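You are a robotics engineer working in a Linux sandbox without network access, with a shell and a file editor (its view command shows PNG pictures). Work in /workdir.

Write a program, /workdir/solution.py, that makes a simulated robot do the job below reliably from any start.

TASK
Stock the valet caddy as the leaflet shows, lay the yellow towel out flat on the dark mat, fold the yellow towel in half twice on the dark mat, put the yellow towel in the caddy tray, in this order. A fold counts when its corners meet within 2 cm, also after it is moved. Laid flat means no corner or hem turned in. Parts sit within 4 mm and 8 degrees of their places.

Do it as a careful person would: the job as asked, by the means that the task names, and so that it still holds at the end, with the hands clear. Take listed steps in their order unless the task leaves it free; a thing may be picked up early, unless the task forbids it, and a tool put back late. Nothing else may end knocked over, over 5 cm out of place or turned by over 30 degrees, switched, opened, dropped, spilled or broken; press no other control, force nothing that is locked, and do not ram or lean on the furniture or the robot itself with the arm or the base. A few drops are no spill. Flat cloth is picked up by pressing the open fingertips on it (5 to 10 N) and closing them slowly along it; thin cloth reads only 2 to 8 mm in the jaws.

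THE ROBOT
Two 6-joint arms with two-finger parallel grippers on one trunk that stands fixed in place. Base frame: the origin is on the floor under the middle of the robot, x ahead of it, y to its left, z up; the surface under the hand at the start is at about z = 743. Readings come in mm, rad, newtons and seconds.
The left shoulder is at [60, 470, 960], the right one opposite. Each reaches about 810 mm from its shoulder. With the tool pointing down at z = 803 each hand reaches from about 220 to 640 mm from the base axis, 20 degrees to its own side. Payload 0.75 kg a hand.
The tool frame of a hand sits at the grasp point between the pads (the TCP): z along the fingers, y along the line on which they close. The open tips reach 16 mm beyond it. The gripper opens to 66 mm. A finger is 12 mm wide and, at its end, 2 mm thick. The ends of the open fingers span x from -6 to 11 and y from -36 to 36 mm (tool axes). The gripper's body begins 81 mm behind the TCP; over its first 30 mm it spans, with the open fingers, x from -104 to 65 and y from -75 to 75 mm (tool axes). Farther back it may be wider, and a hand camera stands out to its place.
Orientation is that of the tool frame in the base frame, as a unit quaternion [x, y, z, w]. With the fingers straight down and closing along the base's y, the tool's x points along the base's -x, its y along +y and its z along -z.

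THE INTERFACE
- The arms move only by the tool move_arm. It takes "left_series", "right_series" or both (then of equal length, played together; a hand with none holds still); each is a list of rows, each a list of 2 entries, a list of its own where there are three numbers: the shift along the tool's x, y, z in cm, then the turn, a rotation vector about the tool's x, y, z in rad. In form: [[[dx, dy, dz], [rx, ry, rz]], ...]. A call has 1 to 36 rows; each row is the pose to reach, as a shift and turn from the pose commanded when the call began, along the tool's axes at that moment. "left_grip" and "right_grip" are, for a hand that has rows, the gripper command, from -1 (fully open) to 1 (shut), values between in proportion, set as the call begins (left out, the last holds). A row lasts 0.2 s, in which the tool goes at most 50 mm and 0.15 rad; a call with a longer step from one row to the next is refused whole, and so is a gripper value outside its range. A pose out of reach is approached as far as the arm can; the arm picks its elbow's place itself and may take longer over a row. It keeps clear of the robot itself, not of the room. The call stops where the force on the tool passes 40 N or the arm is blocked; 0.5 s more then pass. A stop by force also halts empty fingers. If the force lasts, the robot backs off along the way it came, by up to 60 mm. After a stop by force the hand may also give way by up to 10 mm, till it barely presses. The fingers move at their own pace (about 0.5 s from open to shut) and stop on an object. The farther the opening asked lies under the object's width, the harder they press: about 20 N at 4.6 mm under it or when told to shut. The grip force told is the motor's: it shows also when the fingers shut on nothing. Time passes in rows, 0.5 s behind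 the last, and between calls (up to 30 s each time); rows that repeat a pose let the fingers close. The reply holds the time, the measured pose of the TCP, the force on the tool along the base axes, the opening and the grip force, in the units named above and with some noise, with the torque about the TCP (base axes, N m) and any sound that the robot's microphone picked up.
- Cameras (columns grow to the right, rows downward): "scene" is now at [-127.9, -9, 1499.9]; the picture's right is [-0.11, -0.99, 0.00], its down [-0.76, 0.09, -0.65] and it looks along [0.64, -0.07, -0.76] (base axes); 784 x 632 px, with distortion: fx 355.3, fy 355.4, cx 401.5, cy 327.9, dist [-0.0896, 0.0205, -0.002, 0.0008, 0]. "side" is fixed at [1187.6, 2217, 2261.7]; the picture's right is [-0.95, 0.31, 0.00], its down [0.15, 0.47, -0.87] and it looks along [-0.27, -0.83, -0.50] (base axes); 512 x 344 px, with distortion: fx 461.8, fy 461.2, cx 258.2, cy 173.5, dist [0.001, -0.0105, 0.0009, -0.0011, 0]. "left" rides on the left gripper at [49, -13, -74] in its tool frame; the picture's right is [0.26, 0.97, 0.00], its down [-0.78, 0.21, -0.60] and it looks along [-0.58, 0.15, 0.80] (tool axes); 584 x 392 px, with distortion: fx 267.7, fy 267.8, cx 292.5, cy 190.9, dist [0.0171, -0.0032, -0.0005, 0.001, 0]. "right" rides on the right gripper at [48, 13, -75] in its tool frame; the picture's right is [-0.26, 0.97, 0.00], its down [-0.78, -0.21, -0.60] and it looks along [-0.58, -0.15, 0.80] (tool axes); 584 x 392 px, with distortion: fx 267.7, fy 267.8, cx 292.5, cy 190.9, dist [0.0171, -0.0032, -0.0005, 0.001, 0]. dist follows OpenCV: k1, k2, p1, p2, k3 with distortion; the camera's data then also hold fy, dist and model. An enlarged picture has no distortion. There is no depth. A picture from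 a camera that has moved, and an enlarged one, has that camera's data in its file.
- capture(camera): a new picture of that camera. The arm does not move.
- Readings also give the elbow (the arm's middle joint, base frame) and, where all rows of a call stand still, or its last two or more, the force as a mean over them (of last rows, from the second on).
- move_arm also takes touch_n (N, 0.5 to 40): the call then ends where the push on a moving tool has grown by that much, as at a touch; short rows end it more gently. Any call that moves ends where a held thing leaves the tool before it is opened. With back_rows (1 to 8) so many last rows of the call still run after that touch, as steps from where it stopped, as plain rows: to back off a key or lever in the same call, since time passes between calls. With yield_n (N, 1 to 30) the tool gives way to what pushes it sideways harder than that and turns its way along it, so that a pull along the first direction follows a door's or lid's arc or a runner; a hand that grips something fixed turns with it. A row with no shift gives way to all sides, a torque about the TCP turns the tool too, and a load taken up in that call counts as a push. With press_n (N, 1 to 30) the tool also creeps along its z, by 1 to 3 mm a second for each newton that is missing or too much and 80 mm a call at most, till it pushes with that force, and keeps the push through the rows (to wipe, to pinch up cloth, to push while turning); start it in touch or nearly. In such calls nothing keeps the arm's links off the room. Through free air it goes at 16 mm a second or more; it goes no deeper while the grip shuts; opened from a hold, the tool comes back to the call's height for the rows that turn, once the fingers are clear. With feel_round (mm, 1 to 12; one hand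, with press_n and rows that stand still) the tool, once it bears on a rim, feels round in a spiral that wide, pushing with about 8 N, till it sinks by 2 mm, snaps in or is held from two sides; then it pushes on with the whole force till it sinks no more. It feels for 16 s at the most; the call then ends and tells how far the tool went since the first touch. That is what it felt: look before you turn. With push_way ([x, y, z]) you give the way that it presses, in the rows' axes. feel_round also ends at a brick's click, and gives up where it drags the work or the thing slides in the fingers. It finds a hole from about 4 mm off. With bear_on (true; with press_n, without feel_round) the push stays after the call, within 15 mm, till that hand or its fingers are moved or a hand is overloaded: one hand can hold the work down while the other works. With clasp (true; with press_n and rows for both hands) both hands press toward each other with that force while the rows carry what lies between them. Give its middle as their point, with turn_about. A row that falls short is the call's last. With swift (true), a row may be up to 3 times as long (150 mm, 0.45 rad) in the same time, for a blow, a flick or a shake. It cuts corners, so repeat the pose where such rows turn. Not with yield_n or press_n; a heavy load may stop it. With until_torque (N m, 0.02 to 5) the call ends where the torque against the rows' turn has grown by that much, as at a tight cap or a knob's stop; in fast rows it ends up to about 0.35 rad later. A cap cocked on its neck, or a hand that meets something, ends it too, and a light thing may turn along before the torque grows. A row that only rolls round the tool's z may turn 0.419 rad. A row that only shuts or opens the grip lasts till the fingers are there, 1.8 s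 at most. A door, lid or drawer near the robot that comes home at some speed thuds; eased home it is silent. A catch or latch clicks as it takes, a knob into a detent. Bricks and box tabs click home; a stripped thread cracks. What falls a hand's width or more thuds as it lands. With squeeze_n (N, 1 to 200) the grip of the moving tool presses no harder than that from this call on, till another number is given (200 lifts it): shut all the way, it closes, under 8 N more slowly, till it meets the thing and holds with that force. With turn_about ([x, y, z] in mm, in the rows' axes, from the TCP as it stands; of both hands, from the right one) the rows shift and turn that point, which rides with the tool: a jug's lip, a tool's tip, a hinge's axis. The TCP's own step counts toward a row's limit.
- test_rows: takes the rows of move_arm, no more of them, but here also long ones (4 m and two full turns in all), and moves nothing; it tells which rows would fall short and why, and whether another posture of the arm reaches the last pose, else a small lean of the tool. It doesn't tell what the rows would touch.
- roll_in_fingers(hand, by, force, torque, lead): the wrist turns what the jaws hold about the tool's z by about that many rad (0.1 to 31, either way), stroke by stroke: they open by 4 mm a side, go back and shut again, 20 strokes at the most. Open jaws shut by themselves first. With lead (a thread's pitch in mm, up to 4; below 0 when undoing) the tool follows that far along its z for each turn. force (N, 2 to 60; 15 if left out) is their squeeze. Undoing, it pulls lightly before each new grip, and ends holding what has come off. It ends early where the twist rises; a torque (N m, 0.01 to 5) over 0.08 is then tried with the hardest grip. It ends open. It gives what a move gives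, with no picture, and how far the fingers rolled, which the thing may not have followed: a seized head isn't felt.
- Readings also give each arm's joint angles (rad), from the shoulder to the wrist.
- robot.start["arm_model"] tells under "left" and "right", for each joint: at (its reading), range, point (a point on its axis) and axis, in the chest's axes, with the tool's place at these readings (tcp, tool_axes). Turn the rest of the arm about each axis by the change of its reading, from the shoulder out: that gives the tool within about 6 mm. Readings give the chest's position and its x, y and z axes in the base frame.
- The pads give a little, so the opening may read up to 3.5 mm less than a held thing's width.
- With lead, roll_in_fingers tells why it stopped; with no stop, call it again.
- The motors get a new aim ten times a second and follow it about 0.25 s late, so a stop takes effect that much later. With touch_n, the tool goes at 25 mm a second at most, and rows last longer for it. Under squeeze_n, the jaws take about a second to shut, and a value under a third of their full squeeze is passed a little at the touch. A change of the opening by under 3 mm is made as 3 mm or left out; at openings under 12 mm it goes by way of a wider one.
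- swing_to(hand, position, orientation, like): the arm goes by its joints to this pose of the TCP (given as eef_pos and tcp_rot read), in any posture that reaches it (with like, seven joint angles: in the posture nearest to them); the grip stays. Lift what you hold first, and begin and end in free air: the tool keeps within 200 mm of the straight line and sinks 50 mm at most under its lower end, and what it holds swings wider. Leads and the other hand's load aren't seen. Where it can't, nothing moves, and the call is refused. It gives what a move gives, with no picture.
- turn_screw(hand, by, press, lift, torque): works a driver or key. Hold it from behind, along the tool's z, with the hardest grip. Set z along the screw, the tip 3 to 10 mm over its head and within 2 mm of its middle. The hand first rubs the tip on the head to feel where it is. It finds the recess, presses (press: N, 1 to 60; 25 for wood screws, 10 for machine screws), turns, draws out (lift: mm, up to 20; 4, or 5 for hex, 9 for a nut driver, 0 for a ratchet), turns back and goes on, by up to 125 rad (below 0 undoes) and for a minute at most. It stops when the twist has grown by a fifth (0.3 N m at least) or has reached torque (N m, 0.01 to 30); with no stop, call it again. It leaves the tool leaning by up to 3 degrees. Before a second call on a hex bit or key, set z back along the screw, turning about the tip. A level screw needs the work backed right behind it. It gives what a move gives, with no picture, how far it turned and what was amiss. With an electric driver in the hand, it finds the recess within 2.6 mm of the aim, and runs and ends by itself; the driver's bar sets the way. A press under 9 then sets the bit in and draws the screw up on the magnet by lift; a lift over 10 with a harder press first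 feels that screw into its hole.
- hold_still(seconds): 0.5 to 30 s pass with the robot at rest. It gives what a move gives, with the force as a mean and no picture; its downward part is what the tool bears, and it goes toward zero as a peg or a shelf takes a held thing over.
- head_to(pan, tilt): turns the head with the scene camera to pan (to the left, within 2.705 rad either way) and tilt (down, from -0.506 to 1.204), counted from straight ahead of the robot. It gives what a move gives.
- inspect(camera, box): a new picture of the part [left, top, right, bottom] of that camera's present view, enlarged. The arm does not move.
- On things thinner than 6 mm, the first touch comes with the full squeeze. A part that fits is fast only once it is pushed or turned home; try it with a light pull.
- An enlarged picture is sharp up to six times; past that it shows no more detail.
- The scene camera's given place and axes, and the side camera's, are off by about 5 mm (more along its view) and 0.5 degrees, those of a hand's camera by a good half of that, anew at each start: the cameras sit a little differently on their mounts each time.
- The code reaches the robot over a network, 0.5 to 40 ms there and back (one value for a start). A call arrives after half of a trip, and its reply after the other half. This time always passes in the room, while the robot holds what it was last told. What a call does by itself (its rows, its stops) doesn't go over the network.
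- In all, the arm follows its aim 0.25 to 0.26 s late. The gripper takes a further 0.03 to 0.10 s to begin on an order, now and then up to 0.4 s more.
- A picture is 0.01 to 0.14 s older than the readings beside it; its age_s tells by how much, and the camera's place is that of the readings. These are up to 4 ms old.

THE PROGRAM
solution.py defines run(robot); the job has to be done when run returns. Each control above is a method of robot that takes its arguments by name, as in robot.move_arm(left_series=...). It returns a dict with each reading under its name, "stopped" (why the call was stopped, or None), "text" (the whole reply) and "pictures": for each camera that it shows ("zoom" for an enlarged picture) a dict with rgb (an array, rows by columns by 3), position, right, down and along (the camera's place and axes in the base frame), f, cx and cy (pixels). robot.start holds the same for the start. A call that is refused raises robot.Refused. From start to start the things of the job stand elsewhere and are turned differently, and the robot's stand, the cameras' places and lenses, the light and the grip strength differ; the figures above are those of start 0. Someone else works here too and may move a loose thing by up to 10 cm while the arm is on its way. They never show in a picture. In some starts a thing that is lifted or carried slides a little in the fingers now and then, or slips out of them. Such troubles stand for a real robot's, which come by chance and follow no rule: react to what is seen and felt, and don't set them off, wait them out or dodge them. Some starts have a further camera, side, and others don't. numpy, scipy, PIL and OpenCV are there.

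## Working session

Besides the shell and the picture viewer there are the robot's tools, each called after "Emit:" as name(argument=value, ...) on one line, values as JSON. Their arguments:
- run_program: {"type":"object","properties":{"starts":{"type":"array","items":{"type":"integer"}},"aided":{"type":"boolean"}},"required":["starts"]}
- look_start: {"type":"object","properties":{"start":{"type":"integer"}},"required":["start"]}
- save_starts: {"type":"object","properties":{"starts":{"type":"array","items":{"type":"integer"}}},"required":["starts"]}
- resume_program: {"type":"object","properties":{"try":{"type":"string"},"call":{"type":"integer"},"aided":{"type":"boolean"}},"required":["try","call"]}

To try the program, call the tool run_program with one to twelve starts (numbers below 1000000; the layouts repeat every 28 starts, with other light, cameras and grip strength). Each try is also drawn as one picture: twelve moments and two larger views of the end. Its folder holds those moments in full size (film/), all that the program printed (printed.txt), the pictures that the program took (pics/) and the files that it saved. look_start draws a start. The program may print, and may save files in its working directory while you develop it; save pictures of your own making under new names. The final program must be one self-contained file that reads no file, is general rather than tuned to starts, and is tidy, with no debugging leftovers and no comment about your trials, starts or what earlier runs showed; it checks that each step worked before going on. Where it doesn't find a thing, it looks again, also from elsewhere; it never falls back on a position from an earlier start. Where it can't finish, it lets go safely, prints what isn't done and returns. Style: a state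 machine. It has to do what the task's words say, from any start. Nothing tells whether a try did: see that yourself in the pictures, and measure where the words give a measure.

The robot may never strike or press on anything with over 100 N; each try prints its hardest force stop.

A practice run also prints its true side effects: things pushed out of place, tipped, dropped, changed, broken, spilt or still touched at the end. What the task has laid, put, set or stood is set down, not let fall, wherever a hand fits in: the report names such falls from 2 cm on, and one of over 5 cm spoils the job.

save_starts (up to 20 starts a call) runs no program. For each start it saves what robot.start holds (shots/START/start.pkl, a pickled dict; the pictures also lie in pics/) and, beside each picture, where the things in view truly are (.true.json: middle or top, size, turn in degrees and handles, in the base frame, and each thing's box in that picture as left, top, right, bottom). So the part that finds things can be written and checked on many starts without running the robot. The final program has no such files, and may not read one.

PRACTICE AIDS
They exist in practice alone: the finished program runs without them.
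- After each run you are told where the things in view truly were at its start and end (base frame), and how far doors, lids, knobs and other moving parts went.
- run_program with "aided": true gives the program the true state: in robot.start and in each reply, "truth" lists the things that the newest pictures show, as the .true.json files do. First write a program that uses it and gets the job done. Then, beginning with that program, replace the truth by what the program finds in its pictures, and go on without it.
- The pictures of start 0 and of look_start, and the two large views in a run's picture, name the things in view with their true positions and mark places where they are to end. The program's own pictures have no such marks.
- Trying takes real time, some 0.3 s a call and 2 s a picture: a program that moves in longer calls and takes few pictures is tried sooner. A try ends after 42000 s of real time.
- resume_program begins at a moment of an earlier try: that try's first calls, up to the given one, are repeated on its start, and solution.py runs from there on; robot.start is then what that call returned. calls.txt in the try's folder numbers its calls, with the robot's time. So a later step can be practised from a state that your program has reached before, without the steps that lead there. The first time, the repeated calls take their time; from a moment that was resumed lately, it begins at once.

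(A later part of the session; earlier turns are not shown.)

```bash
cd /workdir; cat src/90_towel_job.py
```

```text
EASY_REACH = np.array([428.0, 0.0])         # both hands reach the near and far hem of a towel that lies here
FOLDED_X = 462.0                            # the far edge of the folded towel
FOLDING = [(197, 175), (150, 112), (120, 92)]    # the fingertips' way: short of the other hem, and height
FACING_OUT = np.array([0.5, -0.5]) * math.pi      # the yaws of the left and the right hand
FACING_IN = -FACING_OUT
# A corner is laid so far beyond the one under it, and to its left, as the layers creep in the later steps.
OVERLAP = {(1, "left"): (8.0, 0.0), (1, "right"): (8.0, 0.0), (2, "left"): (-1.0, -1.0)}


class Job(Stocking):
    """The further states, which spread, fold and stow the towel."""

    def __init__(self, robot):
        super().__init__(robot)
        self.towel = None       # its outline as last seen
        self.left_at = None     # where it was last put down
        self.shunned = None     # a point at which it has no corner to be taken
        self.layered = False    # whether its corners may lie on one another
        self.turns = {}         # for each hand that holds a corner, the yaw at which to lay it
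        self.laid = -1          # whether it was last laid out toward the robot (-1) or away from it (1)
        self.irons = 0          # how often it has been stroked out since then
        self.spreads = 0        # how often it has been spread since it was opened out

    def free_near(self, spot, size=SIDE):
        """The point nearest to a spot at which a hand fits between a square of cloth and the stocked caddy."""
        return np.array([spot[0], max([spot[1]] + [foot[1] + size / 2 + 126 for _, foot in self.standing()])])

    def on_mat_near(self, spot, size=SIDE):
        """The like, for a square that is to lie wholly on the mat."""
        play = MAT_HALF - size / 2 - [9, 22]
        return np.clip(self.free_near(spot, size), self.mat.origin - play, self.mat.origin + play)

    def on_mat(self, outline):
        return bool(np.all(np.abs(self.mat.local(outline.border)) < MAT_HALF + 2 * FRINGE))

    def seek_towel(self):
        spots = [self.left_at] * (self.left_at is not None) + list(self.mat.world([[100, 370], [0, 0], [0, -400]]))
        for spot in spots:
            self.towel = scan(self.rig, self.rig.arms, spot, 430 if self.towel else 330)
            if len(self.towel.border):
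                self.left_at = self.towel.middle
                return self.towel
        raise Trouble("the towel is not to be seen")

    def find_towel(self):
        """Looks at the towel and decides what it needs next."""
        for arm in self.rig.arms:
            arm.obstacles = self.standing()
        outline = self.seek_towel()
        towel('scan')  # dev
        if abs(outline.box()[0].yaw) > 0.5 or not outline.measures(WHOLE, 90, 25, 90):
            return State.DRAW_OUT
        if outline.lacks(self.laid) and self.irons < 2:
            return State.IRON
        if (outline.is_flat() and self.on_mat(outline) and abs(outline.box()[0].yaw) < 0.3
                and outline.quad()[:, 0].min() > DECK_X + 76):
            return State.FOLD_ONCE
        flaw = outline.raggedness((NEAR_LEFT, NEAR_RIGHT), SIDE / 2) + abs(outline.sides()[1] - WHOLE) / 2
        trace('hem', flaw)  # dev
        return State.SPREAD if flaw < 40 and self.spreads < 2 + outline.is_flat() else State.DRAW_OUT

    def corner_pinch(self, arm, corner, inward, along, turn, laid_yaw, slide=STILL):
        """The place at which to pinch near a corner, so that the hand has about the laid yaw
        once it has made a turn."""
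        middle = beside_corner(corner, inward, along)
        return pinch_place(arm, middle, inward, self.level_at(middle) + 1.5, laid_yaw - turn, stroke=slide)

    def draw_out(self):
        """Hangs the towel from its best corner and draws it out along the bench."""
        rig, (left, right) = self.rig, self.rig.arms
        inner, scale = (self.towel.middle, 40) if self.shunned is None else (self.shunned, 8)
        for corner in sorted(self.towel.corners(), key=lambda corner: corner.flaw - length(corner.point - inner) / scale):
            along, inward = sorted(corner.ways, key=lambda way: way @ across(corner.inward))
            turn = wrap(-math.pi / 4 - bearing(inward))
            slides = [-45 * along - 25 * inward, -45 * along, -70 * inward] * self.layered + [STILL]
            pinches = ((self.corner_pinch(left, corner.point, inward, along, turn, -0.7 * math.pi, slide), slide) for slide in slides)
            place, slide = next(((place, slide) for place, slide in pinches if place), (None, None))
            if place:
                break
        else:
            return self.fetch()
        trace('corner', corner.point, corner.flaw, corner.parts, corner.runs, place.yaw, turn, 'slide', slide)  # dev
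        rig.rest(right)
        self.shunned = place.tip[:2]
        if not pinch(rig, left, place, slide):
            raise Trouble("the fingers did not catch the towel")
        drop = math.sqrt(2) * SIDE - 40
        start = np.array([max(self.mat.origin[0] - 120, 325), max(self.mat.origin[1] - 170, -160)])
        yaw = min(place.yaw + turn + 2 * math.pi * np.arange(-1, 2), key=lambda yaw: abs(yaw + 0.7))
        self.left_at, self.shunned, self.spreads = np.array([start[0], 180.0]), None, 0
        lead(rig, {left: [at(place.tip[:2] + 50 * corner.inward, MAT_Z + drop + 25)]}, speed=160)
        lead(rig, {left: [at(start, MAT_Z + drop + 25)]}, {left: yaw}, pause=4)
        lead(rig, {left: [[start[0], y, MAT_Z + z] for y, z in ((start[1] + 100, drop - 40), (290, 50), (350, 25))]})
        towel('kite')  # dev
        return State.DOUBLE

    def fetch(self):
        """Brings a towel that the left hand does not reach to the middle."""
        arm, middle = self.rig.right, self.towel.middle
        self.rig.rest(self.rig.left)
        places = [pinch_place(arm, middle, across(heading(yaw)), CLOTH_Z + 8, yaw)
                  for yaw in arm.azimuth(middle) + np.arange(-2.4, 2.5, 0.4)]
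        if not pinch(self.rig, arm, max(filter(None, places), default=None,
                                        key=lambda place: clearance(place, PINCH_OPENING, self.standing()))):
            raise Trouble("the fingers did not catch the towel")
        self.lay_down([arm])
        return State.FIND_TOWEL

    def double(self):
        """Takes the towel's trailing corner with the other hand and lays the towel down
        doubled, so that a corner next to the first one stands out on top."""
        rig, (left, right) = self.rig, self.rig.arms
        held = left.place.tip[:2]
        outline = glance(rig, right, held - 1.15 * SIDE * LEFTWARD)
        tip = outline.border[length(outline.border - held).argmax()]
        near = outline.border[length(outline.border - tip) < 80]
        inward = unit(unit(near - tip).sum(0))
        trace('tip', tip, length(tip - held), inward, [(c.point, c.flaw, c.runs) for c in outline.corners()[:1]])  # dev
        self.layered = bool(length(tip - held) < 1.05 * SIDE)
        if self.layered:
            raise Trouble("the towel is not held by a corner")
        for middle, way in ((tip + 56 * inward - 13 * across(inward), inward), (tip + 35 * inward, across(inward))):
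            if pinch(rig, right, pinch_place(right, middle, way, self.level_at(middle) + 1.5, 0.3)):
                break
        else:
            raise Trouble("the fingers did not catch the towel")
        drop, width = 0.72 * SIDE, span(rig) - 2
        end = np.array([DECK_X + drop + 125, max(self.mat.origin[1] + 55, -90)])
        track = laying(end, AHEAD, drop, 70.0, 24.0)
        lifted = at(between_hands(rig) - 50 * LEFTWARD, track[0, 2])
        self.left_at = end - 80 * AHEAD
        lead(rig, abreast(rig, [lifted, track[0] + [45, 10, 0]], width),
             {right: right.place.yaw + wrap(math.pi / 2 - bearing(inward))})
        width = stretch(rig, 365.0)
        lead(rig, abreast(rig, track[:1], width), pause=3)
        towel('hang1')  # dev
        lead(rig, abreast(rig, track[1:], width), speed=110)
        unpinch(rig, {right: -LEFTWARD})
        towel('triangle')  # dev
        return State.TAKE_SECOND

    def take_second(self):
        """Takes the corner next to the one that the left hand holds."""
        rig, (left, right) = self.rig, self.rig.arms
        held = left.place.tip[:2]
        outline = glance(rig, right, held - [0.65 * SIDE, 0.65 * SIDE])
        corners = [corner for corner in outline.corners() if 0.72 < length(corner.point - held) / SIDE < 1.06]
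        trace('second', [(c.point, c.flaw, c.runs, length(c.point - held)) for c in corners[:2]])  # dev
        if not corners or corners[0].flaw > 8:
            raise Trouble("no second corner of the towel stands out")
        corner = corners[0]
        along, inward = sorted(corner.ways, key=lambda way: -way @ (held - corner.point))
        turn = -bearing(inward)
        place, laid_yaw = self.corner_pinch(right, corner.point, inward, along, turn, math.pi / 2), left.place.yaw + math.pi / 4
        if length(corner.point - held) < 270:
            lead(rig, {left: [left.place.tip + 10 * UP]}, tilts={left: 0.5}, speed=10)
        if not pinch(rig, right, place):
            raise Trouble("the fingers did not catch the towel")
        self.turns = {left: laid_yaw, right: place.yaw + turn}
        return State.OPEN_OUT

    def open_out(self):
        """Lifts the towel by the two corners and lays it out toward the robot."""
        rig, middle = self.rig, self.on_mat_near(EASY_REACH)
        track = laying(middle - (SIDE / 2 - 54) * AHEAD, -AHEAD, SIDE - 60, 60.0, 22.0)
        top, width = track[0, 2], min(span(rig), SIDE - 2 * HEM_INSET - 20)
        way = unit((rig.left.place.tip - rig.right.place.tip)[:2])
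        self.left_at, self.laid, self.irons = middle, -1, 0
        lead(rig, abreast(rig, [at(between_hands(rig) + 60 * AHEAD, top)], width, way))
        lead(rig, abreast(rig, [at(middle, top)], width), self.turns)
        width = stretch(rig, SIDE - HEM_INSET)
        lead(rig, abreast(rig, track[:1], width), pause=4)
        lead(rig, abreast(rig, track[1:], width), speed=110)
        towel('laid2'); trace('span', span(rig), width)  # dev
        unpinch(rig, {arm: -AHEAD + 0.2 * arm.side * LEFTWARD for arm in rig.arms})
        return State.FIND_TOWEL

    def take_hem(self, yaws, layers, inset, tilts=(0.0, 0.0)):
        """Scoops the near edge up, an inset from its ends. Returns the way from it into the towel,
        and how far each hand holds it from its corner, along that way and to the left of it."""
        rig, places, offsets = self.rig, {}, {}
        corners, inward = self.towel.hem(NEAR_LEFT, NEAR_RIGHT)
        for arm, yaw, tilt, corner in zip(rig.arms, yaws, tilts, corners):
            held = corner + (FRINGE + HEM_GRASP) * inward - arm.side * inset * across(inward)
            places[arm] = scoop_place(arm, held, inward, self.level_at(held), layers, yaw, tilt)
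            rig.rest(arm)
        hover(rig, places, SCOOP_OPENING)
        for (arm, place), corner in zip(places.items(), corners):
            offsets[arm] = Frame(corner, bearing(inward)).local(scoop(rig, arm, place, inward, layers))
            if not has_cloth(arm):
                raise Trouble("the fingers did not catch the towel's edge")
        return inward, offsets

    def iron(self):
        """Strokes the towel outward wherever it falls short of its whole square."""
        self.irons += 1
        towel('uniron'); snap('p', at(self.left_at, 750.), (180, 180, 10))  # dev
        for spot, way, lack in self.towel.lacks(self.laid):
            end, run = np.maximum(spot + 6 * way, [DECK_X + 82, -math.inf]), min(2 * lack + 30, 130)
            if abs(way[1]) < 0.4 and (VARIANT(self) + self.irons) % 2: run = lack + 12 + (end - spot) @ way  # dev
            trace('VARIANT iron', lack, run - lack, way)  # dev
            with suppress(Trouble):
                stroke_out(self.rig, at(end, CLOTH_Z), way, run, 170.0)
        snap('p', at(self.left_at, 750.), (180, 180, 10))  # dev
        return State.FIND_TOWEL

    def spread(self):
        """Lifts the towel by its near hem and lays it out anew on the mat; turned over unless it
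        was flat, so that what was tucked under comes to lie on top."""
        rig, middle = self.rig, self.on_mat_near(EASY_REACH)
        self.spreads += 1
        inward, _ = self.take_hem(FACING_IN, 1, 18.0 + min(self.towel.raggedness((NEAR_LEFT, NEAR_RIGHT), 60), 30))
        self.laid, self.irons = -1 if self.towel.is_flat() else 1, 0
        if self.laid > 0:
            middle[1] = max(middle[1], EASY_REACH[1] - 70)
        self.left_at, way = middle, self.laid * AHEAD
        trace('VARIANT laid', self.laid)  # dev
        track = laying(middle + (SIDE / 2 - HEM_GRASP + 9) * way, way, SIDE - HEM_GRASP, 50.0, 10.0)
        hoist(rig, inward, at([EASY_REACH[0], middle[1]], track[0, 2]), -bearing(inward))
        width = stretch(rig, SIDE - HEM_INSET)
        lead(rig, abreast(rig, track[:1], width), pause=4)
        lead(rig, abreast(rig, track[1:], width), speed=110)
        towel('laid3')  # dev
        let_lie(rig, dict.fromkeys(rig.arms, way), 16.0)
        return State.FIND_TOWEL

    def smooth_corners(self, numbers, layers):
        """Strokes some corners of the towel's outline flat, each with the nearer hand."""
        rig, corners = self.rig, self.towel.quad()
        for number in numbers:
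            outward = unit(sum(unit(corners[number] - corners[number - step]) for step in (1, 3)))
            arm = min(rig.arms, key=lambda arm: length(corners[number] - 50 * outward - arm.shoulder[:2]))
            rig.rest(rig.other(arm))
            smooth(rig, arm, corners[number], outward, MAT_Z + layers * LAYER)

    def fold(self, layers, yaws, tilt, slide):
        """Lifts the near edge and draws it back till the far one has slid so far; then lays it on
        that one. The right hand leans by the tilt to make room for the left."""
        rig, (left, right) = self.rig, self.rig.arms
        way = unit(np.array([1, -1, -1, 1]) @ self.towel.quad())
        _, offsets = self.take_hem(yaws, layers, 20.0, (0.0, tilt))
        width, line = 0.99 * span(rig), unit((left.place.tip - right.place.tip)[:2])
        far_edge = Frame(between_hands(rig) + (SIDE - HEM_GRASP - slide) * way, bearing(way))
        track = [at(far_edge.world([-back, 0]), MAT_Z + height)
                 for back, height in [(SIDE - HEM_GRASP - slide - 10, 70)] + FOLDING]
        self.left_at, self.shunned, self.layered = far_edge.world([-SIDE / 4, 0]), far_edge.world([-SIDE / 2, -40 * tilt]), True
        towel('held'); trace('ERR held', *offsets.values(), slide, [arm.width for arm in rig.arms], [arm.place.lean for arm in rig.arms])  # dev
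        lead(rig, abreast(rig, track[:2], width, line), tilts={right: tilt}, speed=90, pause=2)
        towel('pulled'); snap('p', at(self.left_at, 790.), (120, 190, 50))  # dev
        lead(rig, abreast(rig, track[2:], width, line), tilts={left: -0.22, right: tilt or -0.22}, speed=90, pause=3)
        spots = {arm: Frame(self.lower_corner(arm, far_edge, offsets[arm][1]), far_edge.yaw).world(offsets[arm] * [-1, 1] + OVERLAP[layers, arm.name])
                 for arm in ([left] if tilt else rig.arms)}
        spots.setdefault(right, spots[left] - width * across(way) + (offsets[left] - offsets[right])[0] * way)
        way = across(unit(spots[right] - spots[left]))
        end = at((spots[left] + spots[right]) / 2, MAT_Z + 7 + 2 * layers * LAYER)
        tracks = abreast(rig, [end + at(-75 * way, 55.0), end + at(-45 * way, 26.0), end + 4 * UP], width, across(way))
        lead(rig, tracks, {arm: yaw + bearing(way) for arm, yaw in zip(rig.arms, yaws)}, {right: tilt}, speed=70, pause=2)
        for _ in range(2):
            rig.go({arm: arm.place.with_tip(track[-1] - 4 * UP) for arm, track in tracks.items()}, speed=30, pause=2)
        towel('placed'); trace('ERR tips', *[arm.place.tip for arm in tracks], *[arm.place.lean for arm in tracks], [arm.width for arm in tracks]); [jaws(rig, arm) for arm in tracks]  # dev
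        let_lie(rig, dict.fromkeys(rig.arms, way), (16.0, 16.0, 38.0)[VARIANT(self) % 3]); trace('VARIANT release', VARIANT(self) % 3 == 2)
        self.withdraw()
        self.seek_towel()
        trace('FOLD rough', fold_dist(towel('rough')))  # dev

    def lower_corner(self, arm, edge, inset):
        """The corner of the lying edge that a hand sees ahead of it."""
        way, guess = heading(edge.yaw), edge.world([0, edge.local(arm.place.tip)[1] - inset])
        view = self.rig.look(arm)
        corner = Outline([view], guess, 200).corner_near(guess, [-way, np.sign(inset) * across(way)])
        keep('lower', view, guess=guess, side=arm.side); trace('ERR lower', arm.name, guess, corner)  # dev
        if corner is None:
            raise Trouble("the towel's far edge is not to be seen")
        return corner

    def fold_once(self):
        """Lays the near hem on the far one."""
        self.fold(1, FACING_OUT, 0.0, self.towel.quad()[[FAR_LEFT, FAR_RIGHT], 0].mean() - FOLDED_X)
        sides = np.tile([HALF, WHOLE], 2)
        if not self.towel.measures(sides, 30, 30, 40):
            raise Trouble("the first fold is not even")
        self.smooth_corners([FAR_LEFT, FAR_RIGHT], 2)
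        self.seek_towel().measures(sides, 25, 25, 25)
        trace('FOLD1', fold_dist(towel('fold1')))  # dev
        return State.TURN_TOWEL

    def turn_towel(self):
        """Takes the towel by its fold and lays it down with its ends near and far."""
        rig = self.rig
        inward, _ = self.take_hem([-math.pi / 2] * 2, 2, 52.0)
        end = self.free_near([DECK_X + 112 + SIDE / 2, min(-85, self.mat.origin[1] + MAT_HALF[1] - SIDE / 2 + 12)], 2 * HEM_GRASP)
        track = laying(end, -LEFTWARD, SIDE / 2 - HEM_GRASP, 30.0, 12.0)
        self.left_at, self.shunned = end + SIDE / 6 * LEFTWARD, end
        towel('held4'); trace('ERR', [arm.width for arm in rig.arms])  # dev
        width = hoist(rig, inward, track[0], wrap(math.pi / 2 - bearing(inward)), {rig.left: 0.25})
        towel('hung4'); snap('p', track[0] - 70 * UP, (170, 120, 80))  # dev
        lead(rig, abreast(rig, track[1:], width, -AHEAD), speed=70)
        towel('laid4'); trace('ERR', *[arm.place.lean for arm in rig.arms])  # dev
        let_lie(rig, dict.fromkeys(rig.arms, -LEFTWARD))
        self.withdraw()
        if not self.seek_towel().measures(np.tile([WHOLE, HALF], 2), 25, 25, 25):
            raise Trouble("the first fold has come undone")
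        trace('FOLD turned', fold_dist(towel('turned')))  # dev
        return State.FOLD_AGAIN

    def fold_again(self):
        """Lays the near end of the folded towel on the far one."""
        self.fold(2, [math.pi / 2] * 2, 0.42, 85.0)
        if not self.towel.measures(HALF, 35, 35, 40):
            raise Trouble("the second fold is not even")
        trace('FRAME', self.towel.box()[0].yaw); examine(self, self.rig.left, 'rough', False)  # dev
        trace('VARIANT pull', VARIANT(self) // 2 % 2)  # dev
        if VARIANT(self) // 2 % 2:
            corner, _, closed, _ = self.towel.quad()
            with suppress(Trouble):
                stroke_out(self.rig, at(corner, MAT_Z + 4 * LAYER), unit(corner - closed), 55.0, 145.0)
        else:
            self.smooth_corners([FAR_LEFT], 4)
        self.seek_towel().measures(HALF, 35, 35, 40)
        trace('FOLD2', fold_dist(towel('fold2'))); examine(self, self.rig.left, 'mat')  # dev
        return State.STOW

    def withdraw(self):
        """Raises both hands and parts them."""
        self.rig.go({arm: arm.within_reach(arm.place.at_height(HOVER_Z).shifted([-20, 90 * arm.side, 0]))
                     for arm in self.rig.arms})

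    def stowings(self, packet, held, yaw):
        """The ways to draw the folded towel over a rim squarely into the tray, the best first: the
        hand's last place and the way in which it goes there."""
        arm = self.rig.right
        for quarters in (3, 2, 1):
            laid = Frame(self.caddy.world(TRAY_MIDDLE), self.caddy.yaw + quarters * math.pi / 2)
            end, way = laid.world(packet.local(held) - [0, 4]), -across(heading(laid.yaw))
            last = Place(at(end, TRAY_Z + TIP + 14), arm.azimuth(end) + wrap(yaw + laid.yaw - packet.yaw - arm.azimuth(end)))
            if (arm.reaches(last, last.shifted(at(25 * way, 30.0))) and abs(last.yaw - arm.azimuth(end)) < 2.4
                    and min(clearance(place, SCOOP_OPENING, arm.obstacles) for place in (last, last.shifted(at(10 * way, 20.0)))) > 5):
                trace('LAID', laid.yaw, quarters)  # dev
                yield last, way

    def stow(self):
        """Takes the folded towel by its closed edge and draws it over the rim into the tray."""
        rig, arm = self.rig, self.rig.right
        rig.rest(rig.left)
        self.locate_caddy()
        corners, inward = self.towel.hem(FAR_RIGHT, NEAR_RIGHT)
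        packet = Frame(self.towel.quad().mean(0), bearing(inward) - math.pi / 2)
        held = np.mean(corners, 0) + (FRINGE + STACK_GRASP) * inward
        place = scoop_place(arm, held, inward, MAT_Z, 4, packet.yaw, grasp=STACK_GRASP)
        last, way = next(self.stowings(packet, held, place.yaw) if place else iter(()), (None, None))
        if last is None:
            raise Trouble("the folded towel or the tray is out of reach")
        held = scoop(rig, arm, place, inward, 4, STACK_GRASP)
        trace('FOLD held', fold_dist(towel('held3')), arm.width)  # dev
        drop = SIDE / 2 - STACK_GRASP
        track = over_rim(last.point[:2], way, drop)
        high = HOLE_Z + BOTTLE.height + drop + 45
        self.left_at, self.shunned = self.caddy.world(TRAY_MIDDLE), track[-1, :2]
        lead(rig, {arm: [at(held + 20 * inward, MAT_Z + 0.5 * drop), at(held + 0.6 * drop * inward, MAT_Z + drop),
                         at(held + 0.6 * drop * inward, high)]}, speed=90)
        lead(rig, {arm: [at(track[0], high)]}, {arm: last.yaw}, speed=100)
        lead(rig, {arm: track[:1]}, pause=3)
        snap('p', at(self.caddy.world(TRAY_MIDDLE), 810.0), (140, 140, 80))  # dev
        lead(rig, {arm: track[1:]}, speed=70)
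        trace('FOLD in', fold_dist(towel('in'))); jaws(rig, arm)  # dev
        let_lie(rig, {arm: way})
        return State.CHECK_TRAY

    def check_tray(self):
        rig = self.rig
        self.towel = scan(rig, [rig.right], self.left_at, 330)
        c = towel('tray'); trace('TRAY', self.caddy.local(self.towel.middle) - TRAY_MIDDLE, fold_dist(c)); examine(self, rig.right, 'tray')  # dev
        if not self.towel.measures(HALF, 45, 35, 50):
            raise Trouble("the towel does not lie folded in the tray")
        rig.rest(rig.right)
        return State.DONE

    def lay_down(self, holders):
        """Puts down the towel, however it hangs from the hands, where both reach it."""
        rig, drop = self.rig, SIDE if len(holders) == 2 else 1.3 * SIDE
        for arm in set(rig.arms) - set(holders):
            rig.rest(arm)
        width = min(span(rig), SIDE - 2 * HEM_INSET) * (len(holders) - 1)
        track = np.array([at(EASY_REACH + [x, 0], MAT_Z + z) for x, z in ((170, drop + 30), (150, 0.8 * drop), (-110, 15))])
        self.left_at, self.shunned = EASY_REACH, track[-1, :2]
        lead(rig, {arm: [at(arm.place.tip, track[0, 2]), *abreast(rig, track, width)[arm]] for arm in holders})
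        let_lie(rig, {arm: -AHEAD for arm in holders})

    def let_go(self):
        """Puts down whatever the hands hold."""
        super().let_go()
        holders = [arm for arm in self.rig.arms if has_cloth(arm)]
        if any(arm.place.tip[2] > MAT_Z + 45 for arm in holders):
            self.lay_down(holders)
        elif holders:
            self.shunned = holders[0].place.tip[:2]
            let_lie(self.rig, {arm: STILL for arm in holders})
```

```bash
cd /workdir; cat src/20_arm.py
```

```text
# ---------------------------------------------------------------- the arms

class Arm:
    """One arm's kinematics, with its calibrated joint offsets and its joints' friction."""

    JOINTS = [0, 1, 3, 4, 5, 6]
    LAG_RISING = np.array([3.0, 10.0, 8.0, 3.0, 2.0, 4.0]) / 1000
    LAG_FALLING = np.array([-3.0, -25.0, -6.0, -3.0, -9.0, -4.0]) / 1000
    LOWEST = np.array([-2.0, -1.2, 0.55, -1.5, 0.2, -2.9])
    HIGHEST = np.array([2.0, 1.05, 2.7, 1.5, 2.1, 2.9])

    def __init__(self, name, start):
        model, chest = start["arm_model"][name], np.array(start["chest position"])
        self.name = name
        self.side = 1.0 if name == "left" else -1.0
        self.home = np.array(model["at"])[self.JOINTS]
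        self.home_axes = unit(np.array(model["axis"])[self.JOINTS])
        self.home_points = np.array(model["point"])[self.JOINTS] + chest
        self.home_tcp = np.array(model["tcp"]) + chest
        self.home_tool = Rotation.from_matrix(np.array(model["tool_axes"]).T).as_matrix()
        self.shoulder = self.home_points[1]
        self.offsets = np.zeros(6)      # true joint angles less the readings
        self.mount = np.zeros(6)        # the camera's shift and turn on its mount
        self.lag = np.zeros(6)          # commanded joint angles less the readings
        self.gains = np.ones(3)         # the camera's white balance
        self.load = None                # the part that the fingers hold
        self.obstacles = []             # the parts that stand by while it handles the towel
        self.read(start)
        self.eye_point = self.eye(View(start["pictures"][name]))[0]

    def read(self, reply):
        rough = np.array(reply[self.name + "_joint angles"])[self.JOINTS]
        self.told_point = np.array(reply[self.name + "_eef_pos"])
        self.told_axes = Rotation.from_quat(reply[self.name + "_tcp_rot"]).as_matrix()
        self.joints = self.refine(self.told_point, self.told_axes, rough)[0]
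        self.width = reply[self.name + "_width"]
        self.force = np.array(reply[self.name + "_contact_force"])

    def forward(self, joints):
        """The TCP, the tool's axes and the Jacobian at these joint angles."""
        turn, shift = np.eye(3), np.zeros(3)
        axes, points = [], []
        for axis, point, angle in zip(self.home_axes, self.home_points, joints - self.home):
            axes.append(turn @ axis)
            points.append(turn @ point + shift)
            turn = turn @ turned(axis * angle)
            shift = points[-1] - turn @ point
        tcp = turn @ self.home_tcp + shift
        jacobian = np.hstack([np.cross(axes, tcp - np.array(points)), axes]).T
        return tcp, turn @ self.home_tool, jacobian

    def refine(self, point, axes, joints):
        for _ in range(20):
            tcp, tool, jacobian = self.forward(joints)
            error = np.r_[point - tcp, turn_of(axes @ tool.T)]
            if length(error[:3]) < 0.05 and length(error[3:]) < 2e-4:
                return joints, True
            step = np.linalg.lstsq(jacobian, error, rcond=None)[0]
            joints = joints + step * min(1.0, 0.5 / np.abs(step).max())
        return joints, False

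    def azimuth(self, point):
        return bearing(point[:2] - self.shoulder[:2])

    def solve(self, place, slack=0.0):
        """The joint readings that truly put the tool at a place; None if it is out of reach."""
        axes = place.axes
        wrist = place.point - length(self.home_tcp - self.home_points[4]) * axes[:, 2]
        if length(wrist - self.shoulder) > length(np.diff(self.home_points[[1, 2, 4]], axis=0)).sum():
            return None
        azimuth = self.azimuth(wrist)
        seed = np.array([-self.side * azimuth, 0.3, 1.3, 0.0, 1.2, self.side * (place.yaw - azimuth)])
        joints, found = self.refine(place.point, axes, seed)
        joints = joints - self.offsets
        within = np.all(joints > self.LOWEST - slack) and np.all(joints < self.HIGHEST + slack)
        return joints if found and within else None

    def reaches(self, *places):
        return all(self.solve(place) is not None for place in places)

    @property
    def place(self):
        """Where the tool truly is."""
        tcp, axes, _ = self.forward(self.joints + self.offsets)
        lean = unit(axes[:2, 2]) * math.acos(np.clip(-axes[2, 2], -1, 1))
        upright = turned([-lean[1], lean[0], 0.0]) @ axes
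        near = self.side * (self.joints[5] + self.joints[3] - self.joints[0])
        return Place(tcp, near + wrap(bearing(-upright[:, 0]) - near), lean)

    def lag_after(self, lag, step):
        """The friction's lag once the joints have been asked to turn by a step."""
        share = np.clip(np.abs(step) / 0.003, 0, 1)
        falling = self.LAG_FALLING.copy()
        falling[1] *= length(self.told_point[:2] - self.shoulder[:2]) / 330
        return lag + share * (np.where(step > 0, self.LAG_RISING, falling) - lag)

    def camera(self, joints, eye, offsets, mount):
        """The true origin and axes of the hand camera; eye is its told place on the tool."""
        tcp, axes, _ = self.forward(joints + offsets)
        return tcp + axes @ (eye[0] + mount[:3]), axes @ turned(mount[3:]) @ eye[1]

    def eye(self, view):
        return self.told_axes.T @ (view.origin - self.told_point), self.told_axes.T @ view.axes

    def finger_outlines(self):
        """For each finger, points in the tool's axes whose hull encloses it."""
        half = self.width / 2
        shape = np.array([[x, y, z] for z, xs, ys in FINGER_SECTIONS for x in xs for y in ys])
        return [(shape + [0, half, 0]) * [1, side, 1] for side in (1, -1)]

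    def leaning(self, point, yaw=None, most=0.7, spare=12.0):
        """The most upright place, leaning away from the shoulder, that reaches a point."""
        way = unit(point[:2] - self.shoulder[:2])
        for angle in np.arange(0.0, most + 0.01, 0.05):
            place = Place(np.array(point, float), bearing(way) if yaw is None else yaw, way * angle)
            if self.reaches(place.shifted(at(way * spare, spare))):
                return place
        raise Trouble(f"the {self.name} hand does not reach {np.round(point)}")

    def aimed(self, target, distance, yaw, lean):
        """The place from which the camera sees a target just beyond the open fingertips."""
        axes = Place(target, yaw, lean).axes
        return Place(target - axes @ (self.eye_point + distance * SIGHT_LINE), yaw, lean)

    def viewpoints(self, target, distance, lowest):
        """Places from which to look down on a target, the best first and each from another side."""
        azimuth, found = self.azimuth(target), []
        for roll in (0.0, 0.8, -0.8, 1.6, -1.6, 2.4, -2.4):
            for outward in np.arange(0.0, 0.9, 0.1):
                lean = outward * heading(azimuth) - 0.3 * heading(azimuth + roll)
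                place = self.aimed(target, distance, azimuth + roll, lean)
                if place.point[2] > lowest and self.reaches(place, self.aimed(target, distance, azimuth + roll, 0.9 * lean)):
                    found.append((outward + 0.05 * abs(place.yaw - self.place.yaw), place))
                    break
        return [place for _, place in sorted(found, key=lambda pair: pair[0])]

    def within_reach(self, place):
        """A place in free air, leaning further out or in if that is needed to reach it."""
        way = unit(place.point[:2] - self.shoulder[:2])
        for angle in sorted(0.05 * np.arange(-10, 29), key=lambda angle: abs(angle - 0.01)):
            leant = replace(place, lean=place.lean + way * angle)
            if self.reaches(leant, leant.shifted(at(way * 8, 0.0))):
                return leant
        raise Trouble(f"the {self.name} hand does not reach {np.round(place.point)}")


SIGHT_LINE = np.array([-0.32, 0.0, 0.947])      # in the tool's axes
# A finger's cross sections in the tool's axes: z, its extent in x, and in y beyond the pad.
FINGER_SECTIONS = [(17.0, (-5.0, 7.0), (0.0, 3.0)),
                   (-14.0, (-8.0, 15.0), (0.0, 14.0)),
                   (-36.0, (-11.0, 17.0), (0.0, 38.0)),
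                   (-70.0, (-16.0, 15.0), (0.0, 36.0))]
# The gripper's body as boxes in the tool's axes: its rail, its motor, its stalk and the camera.
BODY = np.array([[[-25.0, -75.0, -111.0], [42.0, 75.0, -81.0]],
                 [[-28.0, -40.0, -170.0], [28.0, 40.0, -111.0]],
                 [[-104.0, -25.0, -150.0], [-28.0, 25.0, -95.0]],
                 [[35.0, -25.0, -90.0], [65.0, 25.0, -62.0]]])
BODY_POINTS = np.array([point for box in BODY for point in itertools.product(*np.linspace(*box, 6).T)])


def hands_apart(first, second):
    """The gap between the bodies of two hands at their places."""
    points = np.vstack([a.local(b.world(BODY_POINTS)) for a, b in ((first, second), (second, first))])[:, None]
    return float(length(np.maximum(BODY[:, 0] - points, points - BODY[:, 1]).clip(0)).min())


class Rig:
    """The robot's controls in terms of true places."""

    def __init__(self, robot):
        self.robot = robot
        self.left, self.right = self.arms = [Arm(name, robot.start) for name in ("left", "right")]

    def other(self, arm):
        return self.right if arm is self.left else self.left

    def _read(self, reply):
        for arm in self.arms:
            arm.read(reply)
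        return reply

    def wait(self, seconds):
        self._read(self.robot.hold_still(seconds=seconds))

    @staticmethod
    def _steps(paths, speed):
        """The paths cut into rows, with the same number of rows for each arm."""
        steps = {arm: [] for arm in paths}
        starts = {arm: arm.place for arm in paths}
        for goals in zip(*paths.values()):
            goals = dict(zip(paths, goals))
            count = max(max(length(goal.point - starts[arm].point),
                            330 * length(turn_of(goal.axes @ starts[arm].axes.T)),
                            330 * abs(goal.yaw - starts[arm].yaw))
                        for arm, goal in goals.items()) / (0.2 * speed)
            count = max(1, math.ceil(count))
            for arm, goal in goals.items():
                steps[arm] += [starts[arm].toward(goal, (i + 1) / count) for i in range(count)]
            starts = goals
        return steps

    def _keep_apart(self, ways):
        now = {arm: arm.place for arm in self.arms}
        least = min(5.0, hands_apart(*now.values()) - 2)
        for places in zip(*ways.values()):
            if hands_apart(*{**now, **dict(zip(ways, places))}.values()) < least:
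                raise Trouble("the hands would meet")

    def move(self, paths, speed=200.0, opening=None, pause=0, **options):
        """Takes each arm through its places (mm a second); returns why it stopped, or None."""
        paths = {arm: path if isinstance(path, list) else [path] for arm, path in paths.items()}
        plans, ways = {}, self._steps(paths, speed)
        self._keep_apart(ways)
        for arm, steps in ways.items():
            plans[arm] = [arm.solve(step, slack=0.1) for step in steps + steps[-1:] * pause]
            if any(joints is None for joints in plans[arm]):
                raise Trouble(f"a way is out of the {arm.name} hand's reach")
        first, count = 0, len(next(iter(plans.values())))
        while first < count:
            call = dict(options)
            lags = {}
            for arm, plan in plans.items():
                call[arm.name + "_series"], lags[arm] = self._rows(arm, plan[first:first + 36])
            stopped = self._call(call, plans, opening)
            for arm, lag in lags.items():
                arm.lag = lag * (0.0 if stopped else 1.0)
            brushed = re.search(r"row (\d+).*left the tool", stopped or "")
            if stopped and (not brushed or any(arm.load for arm in plans)):
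                return stopped
            first += max(1, int(brushed[1]) - 1) if brushed else 36     # cloth that slides off is no hindrance
        short = any(length(arm.place.point - path[-1].point) > 25 for arm, path in paths.items())
        return "a hand fell short" if short else None

    @staticmethod
    def _rows(arm, plan):
        """Rows that lead the joints by their friction's lag, and the lag at their end."""
        origin, axes, _ = arm.forward(arm.joints + arm.lag)
        rows, lag, last = [], arm.lag, arm.joints
        shift, turn = np.zeros(3), np.eye(3)
        for joints in plan:
            lag, last = arm.lag_after(lag, joints - last), joints
            tcp, tool, _ = arm.forward(joints + lag)
            step, swing = axes.T @ (tcp - origin) - shift, turn_of(turn.T @ axes.T @ tool)
            share = 1 / max(1.0, length(step) / 49, length(swing) / 0.147)
            shift, turn = shift + share * step, turn @ turned(share * swing)
            rows.append([(shift / 10).tolist(), turn_of(turn).tolist()])
        return rows, lag

    def _call(self, call, arms, opening):
        if opening is not None:
            for arm in arms:
                call[arm.name + "_grip"] = float(np.clip(1 - 2 * opening / FULL_OPENING, -1, 1))
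        try:
            return self._read(self.robot.move_arm(**call))["stopped"]
        except self.robot.Refused as refusal:
            raise Trouble(f"a move was refused: {refusal}") from None

    def allows(self, arm, place):
        """Whether the robot lets a hand go straight to a place, which may be near its own deck."""
        origin, axes, _ = arm.forward(arm.joints + arm.lag)
        joints = arm.solve(place, slack=0.1)
        if joints is None:
            return False
        tcp, tool, _ = arm.forward(joints)
        row = [(axes.T @ (tcp - origin) / 10).tolist(), turn_of(axes.T @ tool).tolist()]
        return "fall short" not in self.robot.test_rows(**{arm.name + "_series": [row]})["text"]

    def stay(self, arms, rows=1, opening=None, **options):
        """Rows that stand still, to work the fingers or to press."""
        call = {arm.name + "_series": [[[0, 0, 0], [0, 0, 0]]] * rows for arm in arms}
        return self._call({**call, **options}, arms, opening)

    def press(self, shifts, force, rows, opening=None, **options):
        """Presses hands down while each slides by its shift in all but the last two rows."""
        call, shares = {"press_n": force}, np.minimum(np.arange(1, rows + 1) / (rows - 2), 1.0)
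        for arm, shift in shifts.items():
            step = at(shift, 0.0) @ arm.told_axes
            call[arm.name + "_series"] = [[(share * step / 10).tolist(), [0, 0, 0]] for share in shares]
        call["push_way"] = unit(sum(-UP @ arm.told_axes for arm in shifts)).tolist()
        return self._call({**call, **options}, list(shifts), opening)

    def go(self, paths, **options):
        """A move that has to reach its end."""
        stopped = self.move(paths, **options)
        if stopped:
            raise Trouble(f"a move ended early: {stopped}")

    def settle(self, arm, goal, spot=np.zeros(3), within=1.0, tries=3):
        """Corrects sideways until a spot that rides with the tool stands where the goal has it."""
        for _ in range(tries):
            here = arm.place
            miss = (goal.world(spot) - here.world(spot))[:2]
            trace('  settle', miss, here.point[2] - goal.point[2], length(here.lean - goal.lean) * 1000)  # dev
            if length(miss) < within:
                return
            self.go({arm: here.shifted(at(0.8 * miss, -0.7))}, pause=3)

    def travel(self, arm, goal, height=TRAVEL_Z, **options):
        """Goes up, over and down to a place."""
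        here = arm.place
        path = [goal]
        if goal.point[2] < height - 5:
            path.insert(0, arm.within_reach(goal.at_height(height)))
        if here.point[2] < height - 15:
            path.insert(0, arm.within_reach(here.at_height(height)))
        self.go({arm: path}, **options)

    def rest(self, arm):
        """Draws a hand back to its own side, out of the other's way."""
        goal = Place(at(arm.shoulder[:2] + [270.0, 0.0], TRAVEL_Z + 40), 0.0)
        if length(arm.place.point - goal.point) > 60:
            self.travel(arm, goal)

    def _true_view(self, arm, picture):
        view = View(picture)
        view.rgb = cv2.transform(view.rgb, np.diag(arm.gains))
        view.joints, view.eye = arm.joints, arm.eye(view)
        view.origin, view.axes = arm.camera(arm.joints, view.eye, arm.offsets, arm.mount)
        return view.behind([arm.place.world(outline) for outline in arm.finger_outlines()])

    def look(self, arm):
        return self._true_view(arm, self.robot.capture(camera=arm.name)["pictures"][arm.name])

    def enlarge(self, arm, view, points, margin=0.0):
        """An enlarged picture of the part of a present view that holds the points."""
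        pixels = view.project(points).reshape(-1, 2)
        low = np.clip(pixels.min(0) - margin, 0, view.size - 12)
        high = np.clip(pixels.max(0) + margin, low + 10, view.size - 1)
        reply = self.robot.inspect(camera=arm.name, box=[int(v) for v in (*low, *high)])
        return self._true_view(arm, reply["pictures"]["zoom"])
```

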